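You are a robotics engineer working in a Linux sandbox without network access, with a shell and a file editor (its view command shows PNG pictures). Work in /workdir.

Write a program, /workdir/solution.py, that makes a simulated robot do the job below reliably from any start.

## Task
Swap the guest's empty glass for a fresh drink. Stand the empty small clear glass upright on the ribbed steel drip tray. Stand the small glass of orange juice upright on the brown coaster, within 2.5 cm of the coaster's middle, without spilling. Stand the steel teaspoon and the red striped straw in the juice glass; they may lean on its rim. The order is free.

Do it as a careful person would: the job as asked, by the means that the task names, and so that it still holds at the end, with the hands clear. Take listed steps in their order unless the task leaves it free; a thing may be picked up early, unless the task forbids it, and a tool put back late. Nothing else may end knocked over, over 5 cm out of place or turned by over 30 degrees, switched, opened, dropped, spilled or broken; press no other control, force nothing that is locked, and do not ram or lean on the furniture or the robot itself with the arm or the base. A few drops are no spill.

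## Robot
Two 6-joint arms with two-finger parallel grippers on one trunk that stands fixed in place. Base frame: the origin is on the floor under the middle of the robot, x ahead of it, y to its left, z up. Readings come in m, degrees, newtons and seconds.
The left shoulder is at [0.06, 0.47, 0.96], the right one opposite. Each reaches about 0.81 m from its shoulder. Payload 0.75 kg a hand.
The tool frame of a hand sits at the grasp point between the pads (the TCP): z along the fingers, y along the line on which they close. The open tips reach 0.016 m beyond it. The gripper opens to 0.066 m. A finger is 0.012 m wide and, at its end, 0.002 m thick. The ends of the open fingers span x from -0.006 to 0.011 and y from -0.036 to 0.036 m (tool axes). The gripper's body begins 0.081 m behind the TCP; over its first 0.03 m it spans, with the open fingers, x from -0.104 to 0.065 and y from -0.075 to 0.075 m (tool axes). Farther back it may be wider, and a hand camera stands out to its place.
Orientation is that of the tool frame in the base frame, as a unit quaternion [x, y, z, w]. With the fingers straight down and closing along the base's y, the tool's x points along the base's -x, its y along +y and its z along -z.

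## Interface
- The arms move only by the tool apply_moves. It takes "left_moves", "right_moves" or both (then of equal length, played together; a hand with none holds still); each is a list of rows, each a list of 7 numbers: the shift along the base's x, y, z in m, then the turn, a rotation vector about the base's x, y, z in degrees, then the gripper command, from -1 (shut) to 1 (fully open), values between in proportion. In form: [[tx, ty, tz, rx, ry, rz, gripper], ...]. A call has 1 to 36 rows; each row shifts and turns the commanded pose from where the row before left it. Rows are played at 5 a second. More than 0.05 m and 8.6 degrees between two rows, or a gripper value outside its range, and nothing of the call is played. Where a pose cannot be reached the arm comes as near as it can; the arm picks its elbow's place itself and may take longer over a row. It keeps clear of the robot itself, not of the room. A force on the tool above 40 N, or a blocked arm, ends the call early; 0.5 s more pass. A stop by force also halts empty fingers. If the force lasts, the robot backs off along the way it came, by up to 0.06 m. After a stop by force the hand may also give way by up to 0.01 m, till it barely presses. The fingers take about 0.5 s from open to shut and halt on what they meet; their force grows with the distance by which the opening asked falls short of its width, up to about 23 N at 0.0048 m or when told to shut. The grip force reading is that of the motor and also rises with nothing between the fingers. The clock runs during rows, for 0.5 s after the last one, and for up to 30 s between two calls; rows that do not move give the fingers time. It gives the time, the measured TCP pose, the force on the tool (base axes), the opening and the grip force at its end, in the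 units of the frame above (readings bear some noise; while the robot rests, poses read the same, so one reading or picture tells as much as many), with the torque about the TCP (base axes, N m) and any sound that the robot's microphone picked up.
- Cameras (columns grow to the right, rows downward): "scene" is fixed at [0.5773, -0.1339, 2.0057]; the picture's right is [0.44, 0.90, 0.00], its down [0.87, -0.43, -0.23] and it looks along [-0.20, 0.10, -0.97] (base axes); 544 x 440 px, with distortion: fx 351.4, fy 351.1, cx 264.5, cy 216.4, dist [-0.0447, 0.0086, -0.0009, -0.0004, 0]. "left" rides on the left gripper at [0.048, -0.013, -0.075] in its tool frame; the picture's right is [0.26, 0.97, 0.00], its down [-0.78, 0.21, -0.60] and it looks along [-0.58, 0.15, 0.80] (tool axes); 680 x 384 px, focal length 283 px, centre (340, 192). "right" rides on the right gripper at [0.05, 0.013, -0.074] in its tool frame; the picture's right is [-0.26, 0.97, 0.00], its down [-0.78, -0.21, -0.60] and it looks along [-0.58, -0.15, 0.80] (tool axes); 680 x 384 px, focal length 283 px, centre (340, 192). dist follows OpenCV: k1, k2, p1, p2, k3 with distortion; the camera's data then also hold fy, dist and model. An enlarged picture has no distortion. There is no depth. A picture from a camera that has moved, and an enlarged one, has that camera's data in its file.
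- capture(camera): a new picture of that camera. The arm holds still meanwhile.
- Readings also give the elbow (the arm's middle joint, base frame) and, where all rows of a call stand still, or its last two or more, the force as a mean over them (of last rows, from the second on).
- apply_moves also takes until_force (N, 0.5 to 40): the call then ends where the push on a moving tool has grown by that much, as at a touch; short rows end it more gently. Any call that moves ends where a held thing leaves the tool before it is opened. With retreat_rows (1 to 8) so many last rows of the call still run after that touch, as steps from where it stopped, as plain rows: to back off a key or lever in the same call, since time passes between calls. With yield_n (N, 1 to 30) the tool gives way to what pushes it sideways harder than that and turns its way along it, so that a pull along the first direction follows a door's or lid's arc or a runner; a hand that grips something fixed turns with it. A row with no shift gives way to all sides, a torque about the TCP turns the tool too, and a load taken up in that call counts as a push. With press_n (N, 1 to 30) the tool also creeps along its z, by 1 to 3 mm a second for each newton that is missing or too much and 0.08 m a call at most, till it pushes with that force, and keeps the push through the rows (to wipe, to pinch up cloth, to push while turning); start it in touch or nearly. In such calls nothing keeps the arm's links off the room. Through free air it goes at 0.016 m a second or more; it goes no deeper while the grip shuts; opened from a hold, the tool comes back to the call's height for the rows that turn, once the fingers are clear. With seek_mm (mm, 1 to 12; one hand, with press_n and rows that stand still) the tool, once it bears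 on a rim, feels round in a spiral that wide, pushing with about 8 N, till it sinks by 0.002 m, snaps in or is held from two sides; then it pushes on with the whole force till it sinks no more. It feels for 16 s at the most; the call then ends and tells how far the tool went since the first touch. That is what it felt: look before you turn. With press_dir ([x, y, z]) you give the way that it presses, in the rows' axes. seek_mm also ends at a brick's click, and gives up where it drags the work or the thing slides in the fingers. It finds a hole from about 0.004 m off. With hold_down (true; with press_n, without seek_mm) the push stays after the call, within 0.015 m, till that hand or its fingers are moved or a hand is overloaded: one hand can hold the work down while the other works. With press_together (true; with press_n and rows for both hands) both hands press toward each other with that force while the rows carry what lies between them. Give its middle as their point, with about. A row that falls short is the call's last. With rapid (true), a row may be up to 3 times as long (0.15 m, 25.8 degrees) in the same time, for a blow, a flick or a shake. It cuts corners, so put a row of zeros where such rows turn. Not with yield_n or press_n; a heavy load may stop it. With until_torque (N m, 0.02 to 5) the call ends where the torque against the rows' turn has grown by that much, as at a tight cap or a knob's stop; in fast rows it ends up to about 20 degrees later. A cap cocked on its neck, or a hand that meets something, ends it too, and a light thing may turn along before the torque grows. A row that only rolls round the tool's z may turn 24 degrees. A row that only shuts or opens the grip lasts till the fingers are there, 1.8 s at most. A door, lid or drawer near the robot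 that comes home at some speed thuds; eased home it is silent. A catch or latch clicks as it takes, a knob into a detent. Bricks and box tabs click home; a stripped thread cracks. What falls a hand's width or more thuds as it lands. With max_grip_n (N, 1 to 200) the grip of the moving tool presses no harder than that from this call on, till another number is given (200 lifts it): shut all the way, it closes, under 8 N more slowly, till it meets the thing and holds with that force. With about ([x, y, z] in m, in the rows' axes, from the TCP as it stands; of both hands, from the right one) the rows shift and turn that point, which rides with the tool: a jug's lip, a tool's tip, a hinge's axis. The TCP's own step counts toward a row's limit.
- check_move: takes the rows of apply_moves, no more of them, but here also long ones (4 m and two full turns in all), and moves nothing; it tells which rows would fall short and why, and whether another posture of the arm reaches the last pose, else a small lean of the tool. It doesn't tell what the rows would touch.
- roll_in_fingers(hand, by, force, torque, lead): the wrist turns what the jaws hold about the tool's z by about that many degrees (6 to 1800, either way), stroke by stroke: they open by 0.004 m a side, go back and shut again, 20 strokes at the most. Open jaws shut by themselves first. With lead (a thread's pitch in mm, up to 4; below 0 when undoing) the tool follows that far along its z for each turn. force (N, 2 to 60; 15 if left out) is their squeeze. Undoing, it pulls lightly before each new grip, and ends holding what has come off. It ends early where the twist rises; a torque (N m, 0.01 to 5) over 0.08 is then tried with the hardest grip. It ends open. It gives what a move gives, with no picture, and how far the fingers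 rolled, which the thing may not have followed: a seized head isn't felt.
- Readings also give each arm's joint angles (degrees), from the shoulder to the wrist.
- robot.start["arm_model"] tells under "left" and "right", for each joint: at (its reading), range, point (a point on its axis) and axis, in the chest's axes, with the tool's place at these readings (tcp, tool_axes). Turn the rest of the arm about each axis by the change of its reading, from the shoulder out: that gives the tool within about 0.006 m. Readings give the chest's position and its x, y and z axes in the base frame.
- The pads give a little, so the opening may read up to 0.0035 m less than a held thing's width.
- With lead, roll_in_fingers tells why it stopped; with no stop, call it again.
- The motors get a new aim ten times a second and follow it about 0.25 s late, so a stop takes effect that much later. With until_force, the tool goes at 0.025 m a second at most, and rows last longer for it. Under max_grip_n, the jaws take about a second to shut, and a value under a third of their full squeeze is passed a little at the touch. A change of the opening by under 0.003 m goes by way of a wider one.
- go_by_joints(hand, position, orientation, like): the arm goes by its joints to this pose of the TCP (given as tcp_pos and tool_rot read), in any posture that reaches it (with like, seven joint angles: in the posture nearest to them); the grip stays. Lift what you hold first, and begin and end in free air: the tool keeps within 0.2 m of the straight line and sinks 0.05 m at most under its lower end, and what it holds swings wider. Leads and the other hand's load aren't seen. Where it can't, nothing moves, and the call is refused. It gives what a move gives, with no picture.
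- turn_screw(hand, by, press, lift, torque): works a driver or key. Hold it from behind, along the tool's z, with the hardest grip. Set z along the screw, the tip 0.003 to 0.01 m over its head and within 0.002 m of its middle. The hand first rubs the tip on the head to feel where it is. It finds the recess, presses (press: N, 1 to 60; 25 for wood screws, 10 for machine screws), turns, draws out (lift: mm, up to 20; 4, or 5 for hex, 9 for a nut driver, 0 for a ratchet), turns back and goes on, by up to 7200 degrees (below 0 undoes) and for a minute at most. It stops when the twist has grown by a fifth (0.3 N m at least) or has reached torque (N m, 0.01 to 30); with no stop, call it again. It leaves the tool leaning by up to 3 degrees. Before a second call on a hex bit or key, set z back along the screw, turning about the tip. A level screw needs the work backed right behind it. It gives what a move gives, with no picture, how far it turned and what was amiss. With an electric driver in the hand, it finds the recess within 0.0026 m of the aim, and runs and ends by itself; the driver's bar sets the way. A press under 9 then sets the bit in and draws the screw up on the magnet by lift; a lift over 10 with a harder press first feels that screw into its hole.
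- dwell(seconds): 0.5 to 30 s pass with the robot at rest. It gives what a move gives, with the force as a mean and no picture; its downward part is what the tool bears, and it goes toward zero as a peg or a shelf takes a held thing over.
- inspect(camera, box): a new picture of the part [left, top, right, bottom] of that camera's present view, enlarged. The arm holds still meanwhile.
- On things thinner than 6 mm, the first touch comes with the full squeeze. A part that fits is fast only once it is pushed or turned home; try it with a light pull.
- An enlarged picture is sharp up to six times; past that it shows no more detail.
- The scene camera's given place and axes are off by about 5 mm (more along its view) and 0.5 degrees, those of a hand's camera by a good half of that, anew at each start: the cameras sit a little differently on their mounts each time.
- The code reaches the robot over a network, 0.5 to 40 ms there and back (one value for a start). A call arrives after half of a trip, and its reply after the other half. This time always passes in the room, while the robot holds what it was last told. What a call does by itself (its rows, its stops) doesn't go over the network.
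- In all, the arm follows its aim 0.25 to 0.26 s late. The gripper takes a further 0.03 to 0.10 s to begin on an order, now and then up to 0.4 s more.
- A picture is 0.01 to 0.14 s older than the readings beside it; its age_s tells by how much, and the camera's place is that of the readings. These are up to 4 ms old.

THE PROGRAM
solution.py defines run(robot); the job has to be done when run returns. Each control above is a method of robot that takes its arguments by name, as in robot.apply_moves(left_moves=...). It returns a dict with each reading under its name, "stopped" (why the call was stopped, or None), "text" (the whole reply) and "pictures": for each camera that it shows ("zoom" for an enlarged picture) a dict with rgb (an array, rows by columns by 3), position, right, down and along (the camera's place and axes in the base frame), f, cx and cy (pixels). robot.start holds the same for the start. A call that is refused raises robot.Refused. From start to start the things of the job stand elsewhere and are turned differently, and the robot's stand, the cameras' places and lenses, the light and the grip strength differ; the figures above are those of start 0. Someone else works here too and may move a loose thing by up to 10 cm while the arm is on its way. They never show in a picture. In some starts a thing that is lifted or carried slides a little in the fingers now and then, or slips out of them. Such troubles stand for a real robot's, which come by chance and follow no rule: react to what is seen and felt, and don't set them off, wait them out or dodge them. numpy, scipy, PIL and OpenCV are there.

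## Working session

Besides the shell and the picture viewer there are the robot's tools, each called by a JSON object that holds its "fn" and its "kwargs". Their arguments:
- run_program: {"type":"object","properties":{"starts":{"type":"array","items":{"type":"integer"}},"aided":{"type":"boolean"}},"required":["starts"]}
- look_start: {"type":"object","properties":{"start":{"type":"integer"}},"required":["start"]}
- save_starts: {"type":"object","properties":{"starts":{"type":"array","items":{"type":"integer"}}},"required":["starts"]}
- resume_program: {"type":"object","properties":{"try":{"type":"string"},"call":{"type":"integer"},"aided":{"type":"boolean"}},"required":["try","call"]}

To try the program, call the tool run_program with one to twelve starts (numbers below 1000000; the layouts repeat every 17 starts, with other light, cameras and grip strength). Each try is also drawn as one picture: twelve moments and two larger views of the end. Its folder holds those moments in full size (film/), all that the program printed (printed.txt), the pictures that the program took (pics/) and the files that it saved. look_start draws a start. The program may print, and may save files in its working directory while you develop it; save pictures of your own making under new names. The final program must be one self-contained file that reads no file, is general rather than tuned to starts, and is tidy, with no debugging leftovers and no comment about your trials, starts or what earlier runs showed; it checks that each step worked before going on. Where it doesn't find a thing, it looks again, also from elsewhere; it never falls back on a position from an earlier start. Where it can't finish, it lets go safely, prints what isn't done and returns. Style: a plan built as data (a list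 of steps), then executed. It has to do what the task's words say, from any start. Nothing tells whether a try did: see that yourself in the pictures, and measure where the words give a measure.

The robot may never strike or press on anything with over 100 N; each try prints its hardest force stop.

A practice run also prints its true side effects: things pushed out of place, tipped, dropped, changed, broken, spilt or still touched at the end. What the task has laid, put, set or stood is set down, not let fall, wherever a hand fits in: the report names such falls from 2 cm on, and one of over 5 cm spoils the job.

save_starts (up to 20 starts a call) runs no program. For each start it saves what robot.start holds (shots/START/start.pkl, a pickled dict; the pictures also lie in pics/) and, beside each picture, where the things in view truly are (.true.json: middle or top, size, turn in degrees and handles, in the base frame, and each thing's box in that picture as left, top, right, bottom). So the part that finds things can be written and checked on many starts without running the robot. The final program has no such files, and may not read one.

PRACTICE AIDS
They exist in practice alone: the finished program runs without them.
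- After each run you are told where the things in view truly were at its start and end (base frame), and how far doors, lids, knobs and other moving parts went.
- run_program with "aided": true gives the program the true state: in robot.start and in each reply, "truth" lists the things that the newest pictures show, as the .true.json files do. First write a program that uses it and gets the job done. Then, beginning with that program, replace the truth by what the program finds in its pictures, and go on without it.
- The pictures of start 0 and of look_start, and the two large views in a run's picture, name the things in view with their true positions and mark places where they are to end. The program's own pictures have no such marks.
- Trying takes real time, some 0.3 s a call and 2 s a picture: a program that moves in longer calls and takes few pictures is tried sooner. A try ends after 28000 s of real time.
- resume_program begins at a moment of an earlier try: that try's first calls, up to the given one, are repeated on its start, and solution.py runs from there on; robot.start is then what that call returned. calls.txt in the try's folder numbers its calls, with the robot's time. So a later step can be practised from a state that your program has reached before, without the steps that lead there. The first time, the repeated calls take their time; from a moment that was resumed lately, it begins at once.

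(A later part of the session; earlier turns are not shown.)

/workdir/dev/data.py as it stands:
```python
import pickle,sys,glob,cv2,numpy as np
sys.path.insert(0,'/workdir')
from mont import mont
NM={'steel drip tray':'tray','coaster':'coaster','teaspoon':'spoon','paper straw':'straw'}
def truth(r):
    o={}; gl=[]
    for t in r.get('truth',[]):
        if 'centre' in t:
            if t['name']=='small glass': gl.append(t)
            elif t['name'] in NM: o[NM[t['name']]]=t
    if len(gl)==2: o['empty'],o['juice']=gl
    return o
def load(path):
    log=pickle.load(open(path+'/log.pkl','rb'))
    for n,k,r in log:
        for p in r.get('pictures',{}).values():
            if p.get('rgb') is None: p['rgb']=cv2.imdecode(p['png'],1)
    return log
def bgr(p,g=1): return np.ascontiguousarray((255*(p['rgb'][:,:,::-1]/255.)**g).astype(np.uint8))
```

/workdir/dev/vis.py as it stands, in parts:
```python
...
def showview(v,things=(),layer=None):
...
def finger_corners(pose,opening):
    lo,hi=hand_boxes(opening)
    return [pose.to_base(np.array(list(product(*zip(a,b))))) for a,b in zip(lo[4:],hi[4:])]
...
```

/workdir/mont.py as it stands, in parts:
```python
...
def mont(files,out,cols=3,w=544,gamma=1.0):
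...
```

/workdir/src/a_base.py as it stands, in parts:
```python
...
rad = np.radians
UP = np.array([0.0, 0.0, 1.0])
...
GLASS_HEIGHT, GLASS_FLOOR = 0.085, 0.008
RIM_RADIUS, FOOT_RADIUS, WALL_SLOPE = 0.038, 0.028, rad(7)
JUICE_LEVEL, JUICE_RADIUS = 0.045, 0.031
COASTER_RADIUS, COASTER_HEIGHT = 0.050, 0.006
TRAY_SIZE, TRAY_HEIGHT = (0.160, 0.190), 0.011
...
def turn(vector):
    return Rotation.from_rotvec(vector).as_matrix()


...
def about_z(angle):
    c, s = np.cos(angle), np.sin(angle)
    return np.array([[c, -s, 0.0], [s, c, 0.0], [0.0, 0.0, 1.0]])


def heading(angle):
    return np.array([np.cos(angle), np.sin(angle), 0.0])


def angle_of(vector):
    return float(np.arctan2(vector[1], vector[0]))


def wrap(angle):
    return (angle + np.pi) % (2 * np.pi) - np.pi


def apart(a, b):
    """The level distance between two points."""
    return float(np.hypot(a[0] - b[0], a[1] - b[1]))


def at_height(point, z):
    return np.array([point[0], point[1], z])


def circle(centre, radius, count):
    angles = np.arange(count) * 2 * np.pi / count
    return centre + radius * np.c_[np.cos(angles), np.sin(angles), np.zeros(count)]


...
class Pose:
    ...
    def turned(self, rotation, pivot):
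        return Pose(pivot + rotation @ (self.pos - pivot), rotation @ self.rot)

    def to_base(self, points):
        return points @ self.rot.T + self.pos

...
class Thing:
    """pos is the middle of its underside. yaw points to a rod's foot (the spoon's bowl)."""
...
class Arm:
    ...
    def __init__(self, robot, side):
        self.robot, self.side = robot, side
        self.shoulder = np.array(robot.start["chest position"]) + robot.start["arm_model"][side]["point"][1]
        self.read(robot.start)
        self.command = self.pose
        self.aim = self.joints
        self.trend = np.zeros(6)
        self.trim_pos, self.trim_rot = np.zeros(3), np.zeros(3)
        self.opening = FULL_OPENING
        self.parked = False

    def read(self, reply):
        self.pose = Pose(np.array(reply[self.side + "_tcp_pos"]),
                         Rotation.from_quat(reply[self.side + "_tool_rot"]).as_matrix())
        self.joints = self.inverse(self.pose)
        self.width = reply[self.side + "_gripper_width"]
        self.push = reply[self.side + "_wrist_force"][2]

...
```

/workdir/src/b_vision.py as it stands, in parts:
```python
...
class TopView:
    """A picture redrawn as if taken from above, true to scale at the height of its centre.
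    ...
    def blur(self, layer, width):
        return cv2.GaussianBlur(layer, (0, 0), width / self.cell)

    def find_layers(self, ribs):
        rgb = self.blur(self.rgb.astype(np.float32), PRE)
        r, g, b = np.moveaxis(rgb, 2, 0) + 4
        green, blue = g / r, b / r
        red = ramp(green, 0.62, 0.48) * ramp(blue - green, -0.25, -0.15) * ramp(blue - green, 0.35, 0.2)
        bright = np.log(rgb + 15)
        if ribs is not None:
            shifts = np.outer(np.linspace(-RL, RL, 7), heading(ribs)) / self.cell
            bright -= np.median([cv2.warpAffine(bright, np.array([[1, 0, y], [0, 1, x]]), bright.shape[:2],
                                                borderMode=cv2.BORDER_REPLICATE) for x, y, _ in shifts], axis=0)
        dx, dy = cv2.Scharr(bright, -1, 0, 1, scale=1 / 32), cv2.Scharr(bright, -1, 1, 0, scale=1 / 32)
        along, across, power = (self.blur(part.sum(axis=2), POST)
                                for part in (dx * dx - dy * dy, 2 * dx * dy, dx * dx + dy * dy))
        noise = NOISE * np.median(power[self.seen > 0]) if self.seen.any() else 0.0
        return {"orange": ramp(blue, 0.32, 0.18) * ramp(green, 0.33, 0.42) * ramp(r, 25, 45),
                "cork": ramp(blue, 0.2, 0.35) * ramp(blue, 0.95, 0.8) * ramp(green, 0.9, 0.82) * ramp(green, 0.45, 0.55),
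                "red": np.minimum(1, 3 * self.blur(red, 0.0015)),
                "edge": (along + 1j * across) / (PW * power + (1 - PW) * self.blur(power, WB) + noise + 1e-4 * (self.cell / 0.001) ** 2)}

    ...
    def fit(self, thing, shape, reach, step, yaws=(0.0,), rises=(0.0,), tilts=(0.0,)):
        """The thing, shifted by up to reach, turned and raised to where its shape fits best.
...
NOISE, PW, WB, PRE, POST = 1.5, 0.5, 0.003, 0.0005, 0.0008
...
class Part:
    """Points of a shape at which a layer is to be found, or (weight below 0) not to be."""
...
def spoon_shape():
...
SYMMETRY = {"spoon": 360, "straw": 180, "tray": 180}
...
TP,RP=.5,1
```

View /tmp/m.png

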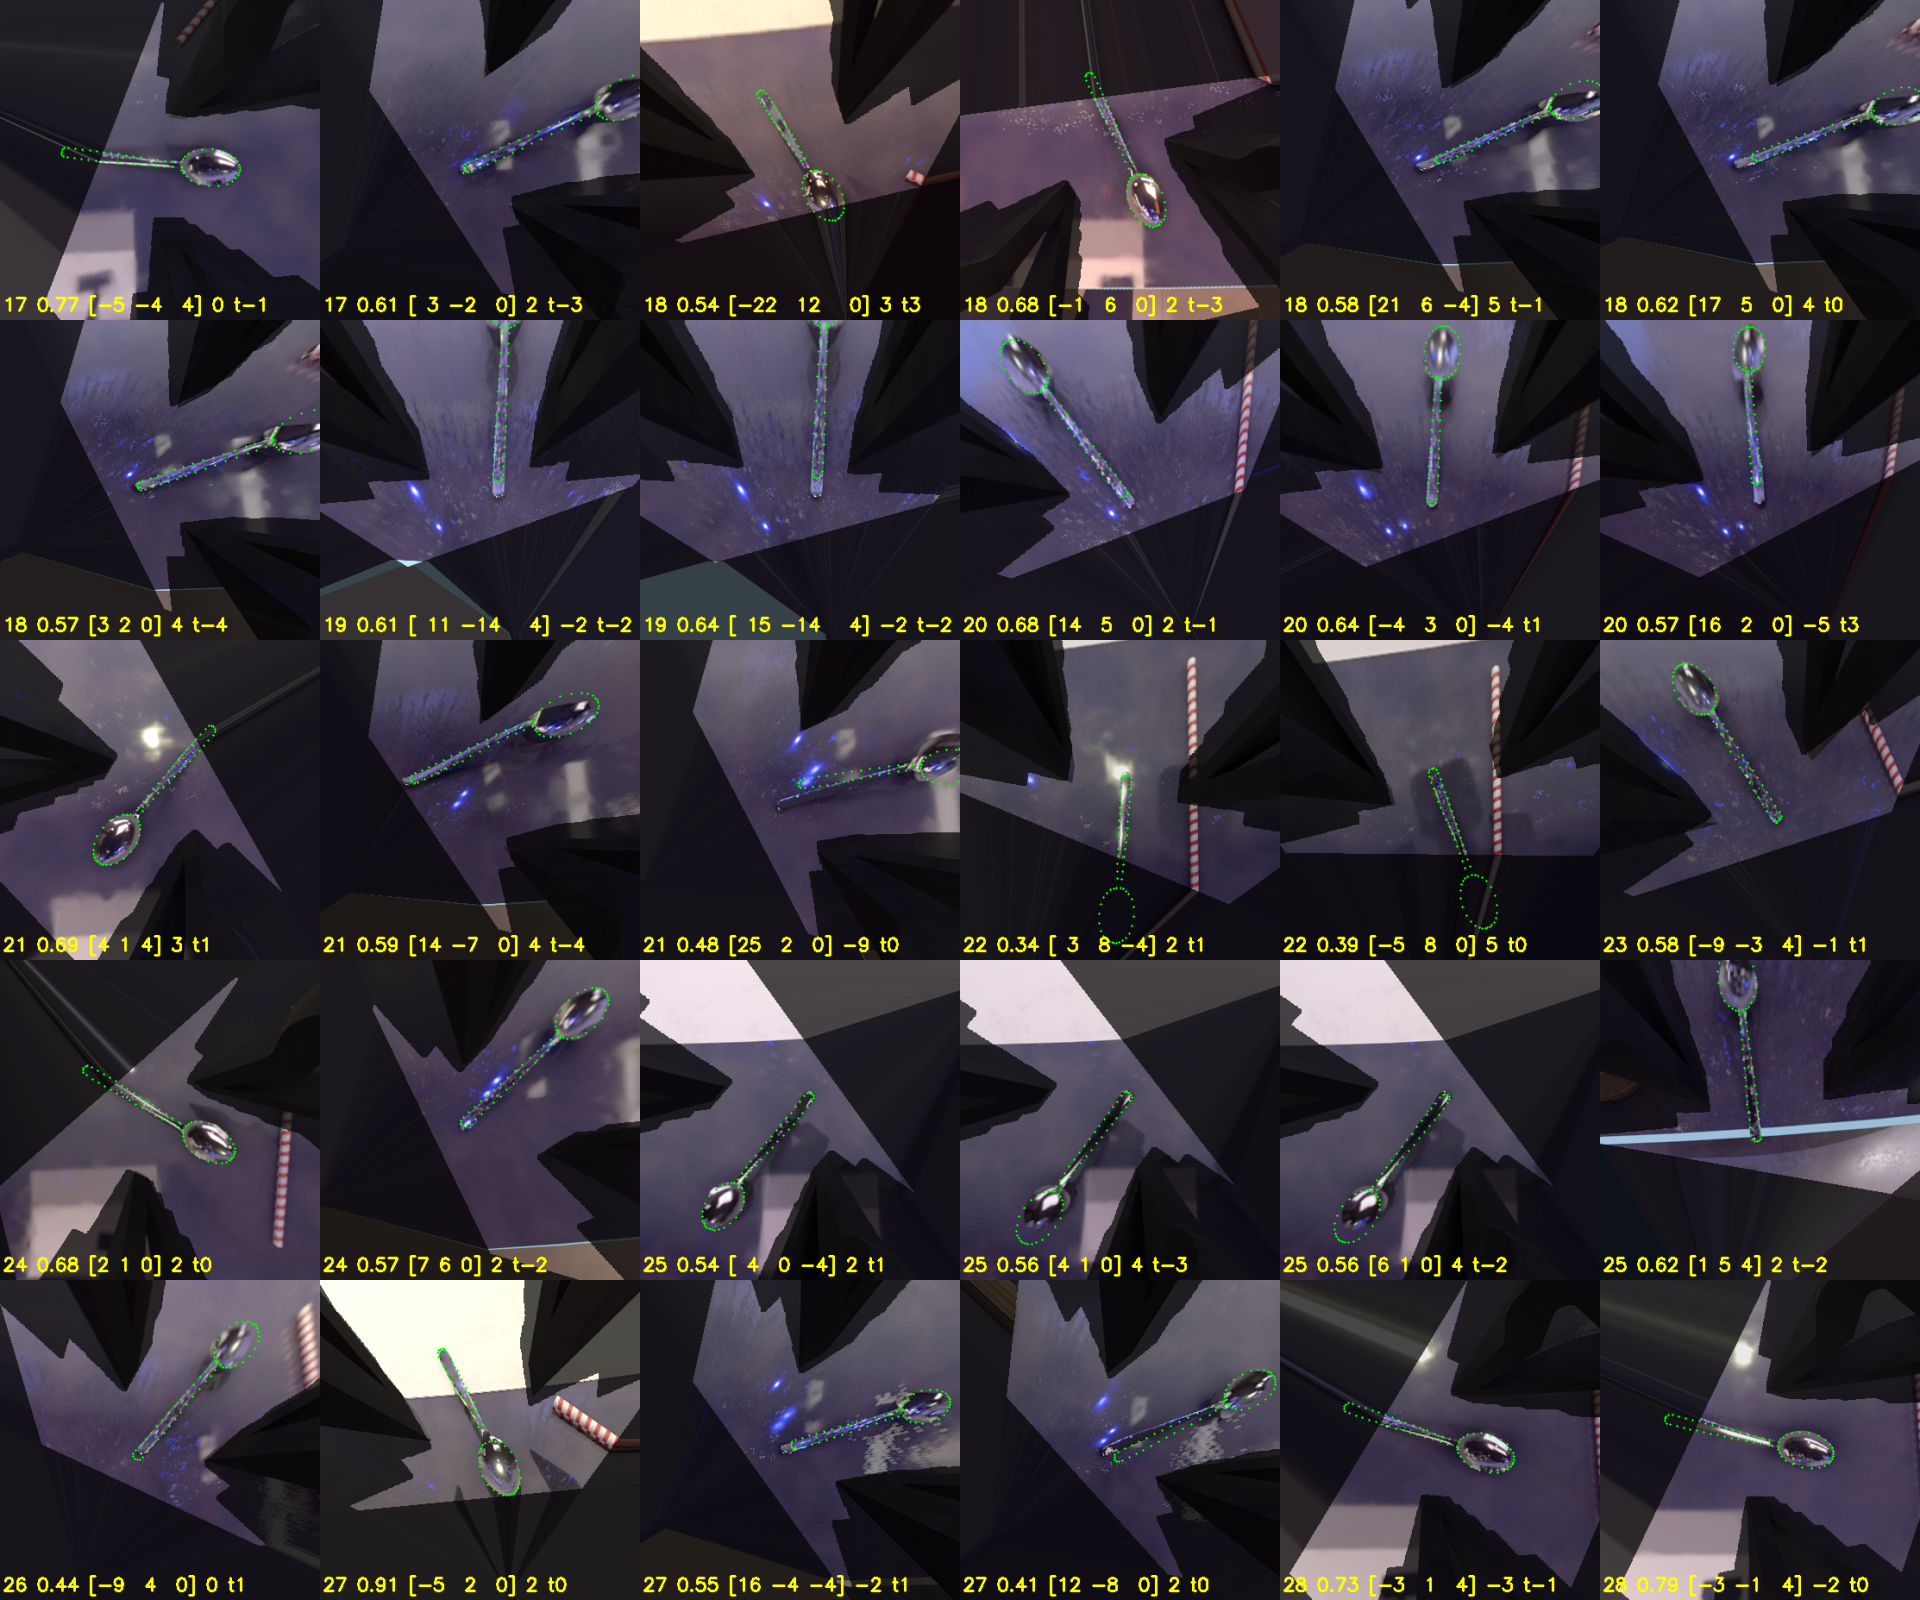

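```bash
cd /workdir && cat > /tmp/t13.py <<'EOF'
exec(open('/workdir/dev/vis.py').read())
H=[(s,i,n,Thing(n,t[0],t[1]*(n in SYMMETRY)),p,z,Pose(*o)) for s,i,n,t,p,z,o in pickle.load(open('/tmp/hand.pkl','rb'))]
S=[h for h in H if h[2]=='spoon']; ims=[]
for k in (4,7,11,14,26,27):
    s,i,n,t,p,z,pose=S[k]
    v=TopView(z,t.pos+.004*UP,.1,.0005,finger_corners(pose,.066))
    ims+=[showview(v),showview(v,layer='edge')]
mont(ims,'/tmp/m.png',4,401)
EOF
python3 /tmp/t13.py
```

```text
(no output)
```

View /tmp/m.png

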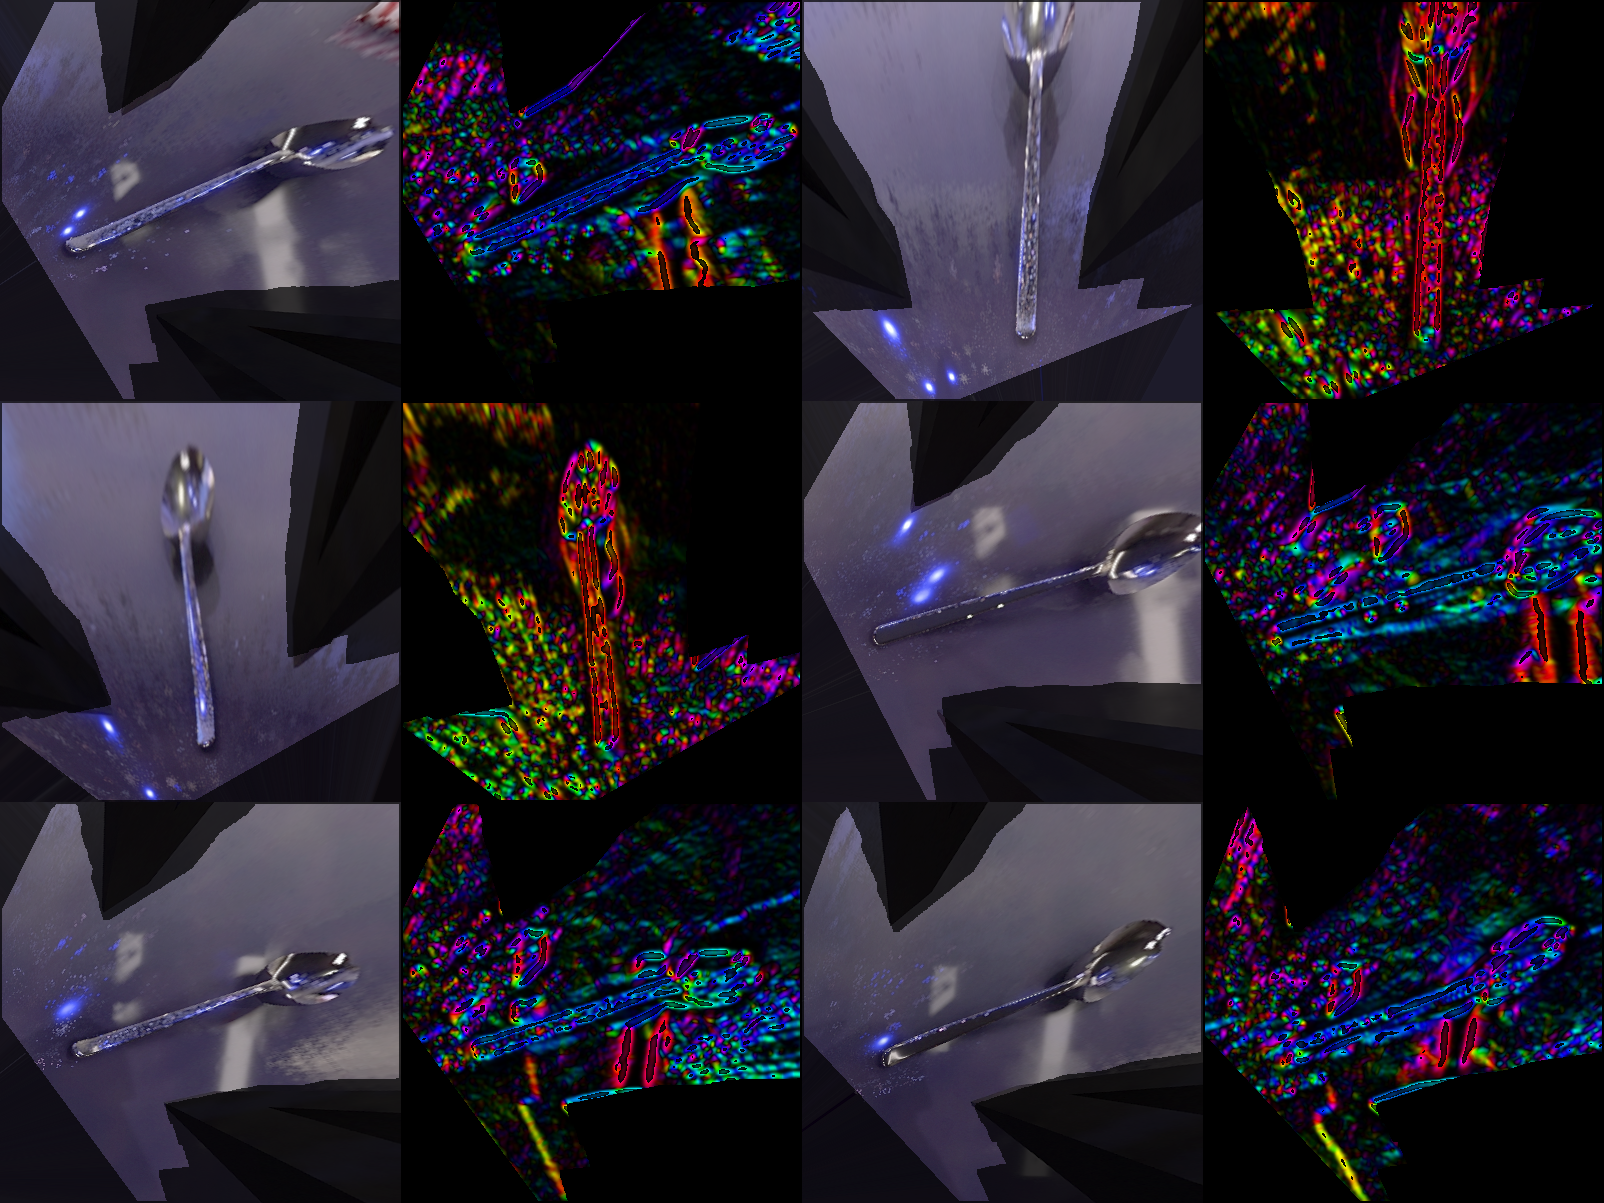

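```bash
cd /workdir && sed -i 's/noise + 1e-4 \* (self.cell/noise + FLOOR * (self.cell/' src/b_vision.py && echo "FLOOR=1e-4" >> src/b_vision.py && cat > /tmp/t14.py <<'EOF'
exec(open('/workdir/dev/vis.py').read())
import multiprocessing as mp
cv2.setNumThreads(1)
H=[(s,i,n,Thing(n,t[0],t[1]*(n in SYMMETRY)),p,z,Pose(*o)) for s,i,n,t,p,z,o in pickle.load(open('/tmp/hand.pkl','rb'))]
S=[h for h in H if h[2]=='spoon']
def shape():
    handle,bowl=spoon_shape()
    w=handle.weights.copy(); w[-5:]=TIPW; w[[0,1,2,15,16,17]]=ENDW
    bey=np.array([[x,y,.002] for x in(-.075,-.080,-.085) for y in(-.004,.004)])
    return [Part('edge',np.vstack([handle.points,bey]),np.r_[w,np.full(6,-BEY)],np.vstack([handle.tangents,np.tile([1.,0,0],(6,1))])),bowl]
def ev(cfg):
    globals().update(dict(NOISE=1.5,PW=.5,WB=.003,PRE=.0005,POST=.0008,ZOOM=1,FLOOR=3e-3,TIPW=2,ENDW=2,BEY=2,TP=.5,RP=1,TILT=6)); globals().update(cfg)
    E=[];sc=[];sh=shape()
    for s,i,n,t,p,z,pose in S:
        if apart(t.pos,pose.pos)>.1: continue
        v=TopView(z if ZOOM else p,at_height(pose.pos+.035*pose.rot[:,2],.904),.2,.0007,finger_corners(pose,.066))
        f=v.fit(t,sh,.026,.002,rad(np.arange(-7.5,8,2.5)),tilts=rad(np.arange(-TILT,TILT+1,2)))
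        f=v.fit(f,sh,.006,.001,rad(np.arange(-1,1.1,1)),rises=(-.004,0,.004),tilts=f.tilt+rad(np.arange(-1,2,1)))
        u=heading(t.yaw);w=np.cross(UP,u);e=f.pos-t.pos; E.append([e@u*1e3,(e@w-.026*wrap(f.yaw-t.yaw))*1e3,np.degrees(wrap(f.yaw-t.yaw))]); sc.append(f.score)
    E=np.array(E)
    return f'{cfg} rms {np.sqrt(np.mean(E**2,0)).round(1)} mean {E[:,0].mean():.1f} worst {np.sort(abs(E[:,0]))[-4:].round()} score {np.sort(sc)[:3].round(2)} {np.mean(sc):.2f}'
with mp.Pool(2) as p:
    for o in p.imap(ev,eval(sys.argv[1])): print(o,flush=True)
EOF
python3 /tmp/t14.py "[{},dict(FLOOR=1e-4),dict(FLOOR=1e-3),dict(FLOOR=1e-2),dict(FLOOR=3e-2),dict(ZOOM=0),dict(TIPW=1,ENDW=1,BEY=0),dict(TIPW=4,ENDW=4,BEY=4),dict(PW=1.),dict(TILT=0),dict(PRE=.0003),dict(POST=.0013)]"
```

```text
{} rms [7.7 4.9 3.2] mean 2.7 worst [12. 13. 14. 23.] score [0.36 0.37 0.41] 0.57
{'FLOOR': 0.0001} rms [7.6 4.9 3.3] mean 2.3 worst [12. 13. 14. 23.] score [0.36 0.37 0.42] 0.58
{'FLOOR': 0.001} rms [7.5 4.9 3.3] mean 2.2 worst [12. 13. 14. 23.] score [0.36 0.37 0.42] 0.58
{'FLOOR': 0.01} rms [7.6 4.9 3.3] mean 2.5 worst [12. 13. 14. 23.] score [0.35 0.36 0.39] 0.55
{'FLOOR': 0.03} rms [6.5 4.9 3.2] mean 2.7 worst [11. 12. 13. 14.] score [0.33 0.34 0.35] 0.51
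{'ZOOM': 0} rms [8.6 5.6 3.2] mean 2.2 worst [15. 18. 21. 21.] score [0.36 0.37 0.39] 0.56
{'TIPW': 1, 'ENDW': 1, 'BEY': 0} rms [10.3  5.   3.5] mean 4.2 worst [16. 19. 22. 25.] score [0.36 0.4  0.4 ] 0.59
{'TIPW': 4, 'ENDW': 4, 'BEY': 4} rms [7.8 4.9 3.2] mean 1.3 worst [12. 13. 23. 23.] score [0.36 0.38 0.41] 0.55
{'PW': 1.0} rms [7.9 4.9 3.2] mean 2.1 worst [13. 16. 16. 24.] score [0.36 0.38 0.41] 0.54
{'TILT': 0} rms [10.3  4.8  4. ] mean 3.6 worst [15. 22. 23. 26.] score [0.34 0.36 0.38] 0.54
{'PRE': 0.0003} rms [6.9 5.  3.4] mean 1.8 worst [11. 12. 14. 23.] score [0.37 0.37 0.4 ] 0.56
{'POST': 0.0013} rms [7.2 4.9 3.3] mean 1.2 worst [12. 13. 15. 24.] score [0.35 0.36 0.4 ] 0.54
```

```bash
cd /workdir && python3 /tmp/t14.py "[dict(FLOOR=.03,PRE=.0003),dict(FLOOR=.1,PRE=.0003),dict(FLOOR=.3,PRE=.0003),dict(FLOOR=.1,PRE=.0003,PW=1.),dict(FLOOR=.1,PRE=.0003,POST=.0012),dict(FLOOR=.03,PRE=.0003,TP=.1),dict(FLOOR=.03,PRE=.0003,TIPW=3,ENDW=3,BEY=2),dict(FLOOR=.03,PRE=.0003,NOISE=10)]"; python3 - <<'EOF'
exec(open('/workdir/dev/vis.py').read())
H=pickle.load(open('/tmp/hand.pkl','rb'))
s,i,n,t,p,z,o=[h for h in H if h[2]=='spoon'][4]
v=TopView(z,t[0]+.004*UP,.1,.0007)
b=np.log(v.blur(v.rgb.astype('f4'),.0005)+15); dx=cv2.Scharr(b,-1,0,1,scale=1/32); print(np.percentile(abs(dx),[50,90,99,99.9]), dx.dtype)
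EOF
```

```text
{'FLOOR': 0.03, 'PRE': 0.0003} rms [6.8 4.9 3.3] mean 1.9 worst [11. 12. 15. 23.] score [0.34 0.34 0.36] 0.52
{'FLOOR': 0.1, 'PRE': 0.0003} rms [5.5 4.9 3.2] mean 2.4 worst [ 8. 11. 12. 14.] score [0.29 0.3  0.3 ] 0.44
{'FLOOR': 0.3, 'PRE': 0.0003} rms [5.9 4.9 3.3] mean 2.4 worst [ 8.  8. 11. 22.] score [0.21 0.22 0.22] 0.33
{'FLOOR': 0.1, 'PRE': 0.0003, 'PW': 1.0} rms [6.  4.9 3.4] mean 3.0 worst [11. 12. 13. 14.] score [0.26 0.27 0.28] 0.38
{'FLOOR': 0.1, 'PRE': 0.0003, 'POST': 0.0012} rms [6.7 4.9 3.3] mean 1.4 worst [11. 12. 15. 23.] score [0.28 0.29 0.29] 0.41
{'FLOOR': 0.03, 'PRE': 0.0003, 'TP': 0.1} rms [6.2 4.9 3.3] mean 1.5 worst [ 8. 11. 12. 20.] score [0.34 0.35 0.37] 0.53
{'FLOOR': 0.03, 'PRE': 0.0003, 'TIPW': 3, 'ENDW': 3, 'BEY': 2} rms [7.  4.9 3.2] mean 1.9 worst [11. 12. 15. 23.] score [0.34 0.34 0.36] 0.51
{'FLOOR': 0.03, 'PRE': 0.0003, 'NOISE': 10} rms [6.7 4.9 3.3] mean 1.9 worst [11. 12. 14. 23.] score [0.33 0.34 0.35] 0.50
[0.0084424  0.05895019 0.32081394 0.55338138] float32
```

```bash
cd /workdir && cat > src/b_vision.py <<'EOF'

# ---------------------------------------------------------------- seeing

UNSEEN_FIT = 0.2


def project(picture, points):
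    rays = points - picture["position"]
    depth = np.maximum(rays @ picture["along"], 0.004)
    return np.stack([picture["cx"] + picture["f"] * (rays @ picture["right"]) / depth,
                     picture["cy"] + picture["f"] * (rays @ picture["down"]) / depth], axis=-1)


def ramp(value, low, high):
    return np.clip((value - low) / (high - low), 0, 1)


def span(reach, step):
    return step * np.arange(-round(reach / step), round(reach / step) + 1)


class TopView:
    """A picture redrawn as if taken from above, true to scale at the height of its centre.

    Its layers tell how well each cell fits a colour, or hold the doubled angle of an edge in it.
    Edges that run along the ribs' direction, if one is given, are levelled out.
    """

    def __init__(self, picture, centre, half, cell, hidden=(), ribs=None):
        self.eye, self.centre, self.cell = np.array(picture["position"]), centre, cell
        self.middle = int(half / cell)
        x, y = np.mgrid[-self.middle:self.middle + 1, -self.middle:self.middle + 1] * cell
        self.places = centre + np.dstack([x, y, 0 * x])
        pixels = project(picture, self.places).astype(np.float32)
        clear = np.ones(picture["rgb"].shape[:2], np.float32)
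        for corners in hidden:
            cv2.fillConvexPoly(clear, cv2.convexHull(project(picture, corners).astype(np.int32)), 0)
        self.seen = cv2.erode(cv2.remap(clear, pixels, None, cv2.INTER_NEAREST), np.ones((5, 5)), borderValue=0)
        self.rgb = cv2.remap(picture["rgb"], pixels, None, cv2.INTER_LINEAR, borderMode=cv2.BORDER_REPLICATE)
        rgb = self.blur(self.rgb.astype(np.float32), 0.0004)
        self.layers = {name: layer * self.seen for name, layer in {**self.colours(rgb), **self.edges(rgb, ribs)}.items()}

    def blur(self, layer, width):
        return cv2.GaussianBlur(layer, (0, 0), width / self.cell)

    def colours(self, rgb):
        r, g, b = np.moveaxis(rgb, 2, 0) + 4
        green, blue = g / r, b / r
        orange = ramp(blue, 0.32, 0.18) * ramp(green, 0.33, 0.42) * ramp(r, 25, 45)
        cork = ramp(blue, 0.2, 0.35) * ramp(blue, 0.95, 0.8) * ramp(green, 0.9, 0.82) * ramp(green, 0.45, 0.55)
        red = ramp(green, 0.62, 0.48) * ramp(blue - green, -0.25, -0.15) * ramp(blue - green, 0.35, 0.2)
        return {"orange": orange, "cork": cork, "stripes": np.minimum(1, 3 * self.blur(red, 0.0015)),
                "cyan": ramp(green, 1.15, 1.3) * ramp(b / g, 1.5, 1.3) * ramp(g, 50, 80)}

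    def edges(self, rgb, ribs):
        bright = np.log(rgb + 15)
        if ribs is not None:
            shifts = np.outer(span(0.009, 0.003), heading(ribs)) / self.cell
            bright -= np.median([cv2.warpAffine(bright, np.array([[1, 0, y], [0, 1, x]]), bright.shape[:2],
                                                borderMode=cv2.BORDER_REPLICATE) for x, y, _ in shifts], axis=0)
        dx, dy = (cv2.Scharr(bright, -1, *order, scale=0.001 / 32 / self.cell) for order in ((0, 1), (1, 0)))
        along, across, power = (self.blur(part.sum(axis=2), 0.0008)
                                for part in (dx * dx - dy * dy, 2 * dx * dy, dx * dx + dy * dy))
        noise = 1.5 * np.median(power[self.seen > 0]) if self.seen.any() else 0.0
        around = 0.5 * (power + self.blur(power, 0.003)) + noise
        return {"edge": (along + 1j * across) / (around + 1e-4), "glint": (along + 1j * across) / (around + GL)}

    def spread(self, heights):
        """How much larger things at these heights are drawn."""
        return (self.eye[2] - self.centre[2]) / np.maximum(self.eye[2] - heights, 0.01)

    def flatten(self, points):
        return self.eye + (points - self.eye) * self.spread(points[..., 2:])

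    def match(self, part, pose, shifts):
        """How well a part of a shape fits at the pose, shifted by each pair of the shifts along x and y."""
        points, weights, layer = pose.to_base(part.points), part.weights, self.layers[part.layer]
        if part.tangents is not None:
            ways = self.flatten(pose.to_base(part.points + 0.01 * part.tangents)) - self.flatten(points)
            weights = -weights * np.exp(-2j * np.arctan2(ways[:, 1], ways[:, 0]))
        cells = (self.flatten(points) - self.centre)[:, :2, None] + self.spread(points[:, 2, None, None]) * shifts
        cells = np.clip(np.rint(cells / self.cell).astype(np.int32) + self.middle, 0, 2 * self.middle)
        cells = cells[:, 0, :, None] * len(layer) + cells[:, 1, None, :]
        found = np.tensordot(weights.astype(layer.dtype), layer.take(cells), 1).real
        wanted = part.weights.clip(0).astype(np.float32)
        unseen = wanted.sum() - np.tensordot(wanted, self.seen.take(cells), 1)
        return np.maximum((found + UNSEEN_FIT * unseen) / wanted.sum(), 0.01)

    def fit(self, thing, shape, shifts, yaws=(0.0,), rises=(0.0,), tilts=(0.0,)):
        """The thing shifted, turned and raised to where its shape fits best.

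        The tilts, about the view's centre, allow for a camera that looks up or down more than it is read to.
        """
        level = heading(angle_of(self.centre - self.eye) + np.pi / 2)
        best = replace(thing, score=0.0)
        for yaw, rise, tilt in product(thing.yaw + np.array(yaws), rises, tilts):
            pose = Pose(thing.pos + rise * UP, about_z(yaw)).turned(turn(tilt * level), self.centre)
            scores = np.prod([self.match(part, pose, shifts) for part in shape], axis=0) ** (1 / len(shape))
            scores *= 1 - 5 * tilt ** 2 - 1000 * rise ** 2
            row, column = np.unravel_index(scores.argmax(), scores.shape)
            if scores[row, column] > best.score:
                best = replace(thing, pos=thing.pos + [shifts[row], shifts[column], rise], yaw=wrap(yaw),
                               score=float(scores[row, column]))
                best.tilt=tilt
        return best
GL=.06


@dataclass
class Part:
    """Points of a shape at which a layer is to be found, or (weight below 0) not to be."""
    layer: str
    points: np.ndarray
    weights: np.ndarray
    tangents: np.ndarray = None


def patch(layer, inside, outside):
    weights = np.r_[np.full(len(inside), 1 / len(inside)), np.full(len(outside), -0.7 / len(outside))]
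    return Part(layer, np.vstack([inside, outside]), weights)


def outline(layer, curves, weights=None):
    counts = [len(curve) for curve in curves]
    return Part(layer, np.vstack(curves), np.repeat(weights or [1.0] * len(curves), counts),
                np.vstack([np.gradient(curve, axis=0) for curve in curves]))


def mirrored(curve):
    return [curve, curve * [1, -1, 1]]


def spoon_shape():
    x = np.linspace(-0.064, 0.018, 15)
    side = np.c_[x, np.interp(x, [-0.04, 0.018], [0.004, 0.002]),
                 np.interp(x, [-0.064, -0.045, 0.0], [0.002, 0.004, 0.012])]
    end = circle(np.array([-0.0655, 0.0, 0.002]), 0.004, 12)[4:9]
    beyond = np.linspace([-0.075, 0.004, 0.002], [-0.085, 0.004, 0.002], 3)
    radii = np.array([0.0222, 0.014, 0.0])
    normals = circle(0 * UP, 1.0, 28)[np.r_[-13:14]] * radii
    bowl = normals * radii / np.linalg.norm(normals, axis=1, keepdims=True) + [0.0475, 0.0, 0.008]
    return [outline("glint", [*mirrored(side[3:]), *mirrored(side[:3]), end, *mirrored(beyond)],
                    [1, 1, 2, 2, 2, -2, -2]), outline("glint", [bowl])]


def straw_shape():
    axis = np.linspace([-0.096, 0, 0.003], [0.096, 0, 0.003], 33)
    beyond = np.linspace([0.102, 0, 0.003], [0.116, 0, 0.003], 6)
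    return [patch("stripes", axis, np.vstack([beyond, beyond * [-1, 1, 1], *mirrored(axis[::3] + [0, 0.01, 0])]))]


def tray_shape():
    (a, b), z = np.array(TRAY_SIZE) / 2, TRAY_HEIGHT
    ribs = [np.linspace([x, 0.014 - b, z], [x, b - 0.014, z], 4) for x in np.linspace(0.008 - a, a - 0.008, 15)]
    return [outline("edge", ribs), outline("edge", mirrored(np.linspace([-a, b - 0.003, z], [a, b - 0.003, z], 12)))]


def coaster_shape():
    top = COASTER_HEIGHT * UP
    return [patch("cork", circle(top, COASTER_RADIUS - 0.005, 32), circle(top, COASTER_RADIUS + 0.005, 32)),
            outline("edge", [circle(top, COASTER_RADIUS, 48)])]


def juice_shape():
    top = JUICE_LEVEL * UP
    inside = np.vstack([circle(top, 0.9 * JUICE_RADIUS, 20), circle(top, 0.55 * JUICE_RADIUS, 8)])
    return [patch("orange", inside, circle(top, JUICE_RADIUS + 0.005, 20)),
            outline("edge", [circle(top, JUICE_RADIUS, 40)])]


def glass_shape(sight):
    """The rim, the foot, and the flanks as they stand out to an eye that lies so far from the foot."""
    above_apex = sight[2] * np.tan(WALL_SLOPE) + FOOT_RADIUS
    aside = np.arccos(min(1.0, above_apex / np.hypot(sight[0], sight[1])))
    flanks = [np.linspace(FOOT_RADIUS * way, RIM_RADIUS * way + GLASS_HEIGHT * UP, 2 + int(8 * aside))
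              for way in (heading(angle_of(sight) + aside), heading(angle_of(sight) - aside))]
    return [outline("edge", [circle(GLASS_HEIGHT * UP, RIM_RADIUS - 0.001, 56), *flanks,
                             circle(0.004 * UP, FOOT_RADIUS - 0.001, 20)])]


SHAPES = {"juice": juice_shape(), "coaster": coaster_shape(), "tray": tray_shape(),
          "spoon": spoon_shape(), "straw": straw_shape()}
SYMMETRY = {"spoon": 360, "straw": 180, "tray": 180}
EOF
cat > /tmp/t12.py <<'EOF'
exec(open('/workdir/dev/vis.py').read())
H=[(s,i,n,Thing(n,t[0],t[1]*(n in SYMMETRY)),p,z,Pose(*o)) for s,i,n,t,p,z,o in pickle.load(open('/tmp/hand.pkl','rb'))]
ims=[];E=[];N=sys.argv[1]
def go(t,z,pose):
    v=TopView(z,at_height(pose.pos+.035*pose.rot[:,2],.904),.24,.0007,finger_corners(pose,.066))
    f=v.fit(t,SHAPES[N],span(.03,.002),rad(span(10,2.5)),tilts=rad(span(6,2)))
    return v,v.fit(f,SHAPES[N],span(.006,.001),rad(span(2,1)),rises=span(.004,.004),tilts=rad(span(6,1)))
for s,i,n,t,p,z,pose in [h for h in H if h[2]==N][:24]:
    v,f=go(t,z,pose)
    u=heading(t.yaw);w=np.cross(UP,u);e=f.pos-t.pos; E.append([e@u,e@w,e[2]])
    im=showview(v,[(f,SHAPES[n],(0,255,0))])[60:-60,60:-60].copy(); cv2.putText(im,f'{s} {f.score:.2f} {np.round(np.array([e@u,e@w,e[2]])*1e3).astype(int)} {np.degrees(wrap(f.yaw-t.yaw)):.0f} t{np.degrees(f.tilt):.0f}',(3,540),0,1,(0,255,255),2); ims.append(im)
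print(np.sqrt(np.mean(np.square(E),0))*1e3)
for N in('spoon','straw'):
    print(N,'false',np.sort([go(replace(t,pos=at_height(t.pos,.9),yaw=t.yaw if n in SYMMETRY else angle_of(-pose.rot[:,0])),z,pose)[1].score for s,i,n,t,p,z,pose in H[::3] if n!=N]).round(2)[-8:])
mont(ims,'/tmp/m.png',6,320)
EOF
python3 /tmp/t12.py straw
```

```text
[15.27023492  3.32121241  3.30868077]
spoon false [0.26 0.27 0.29 0.29 0.31 0.32 0.34 0.38]
straw false [0.16 0.16 0.17 0.17 0.2  0.29 0.37 0.41]
```

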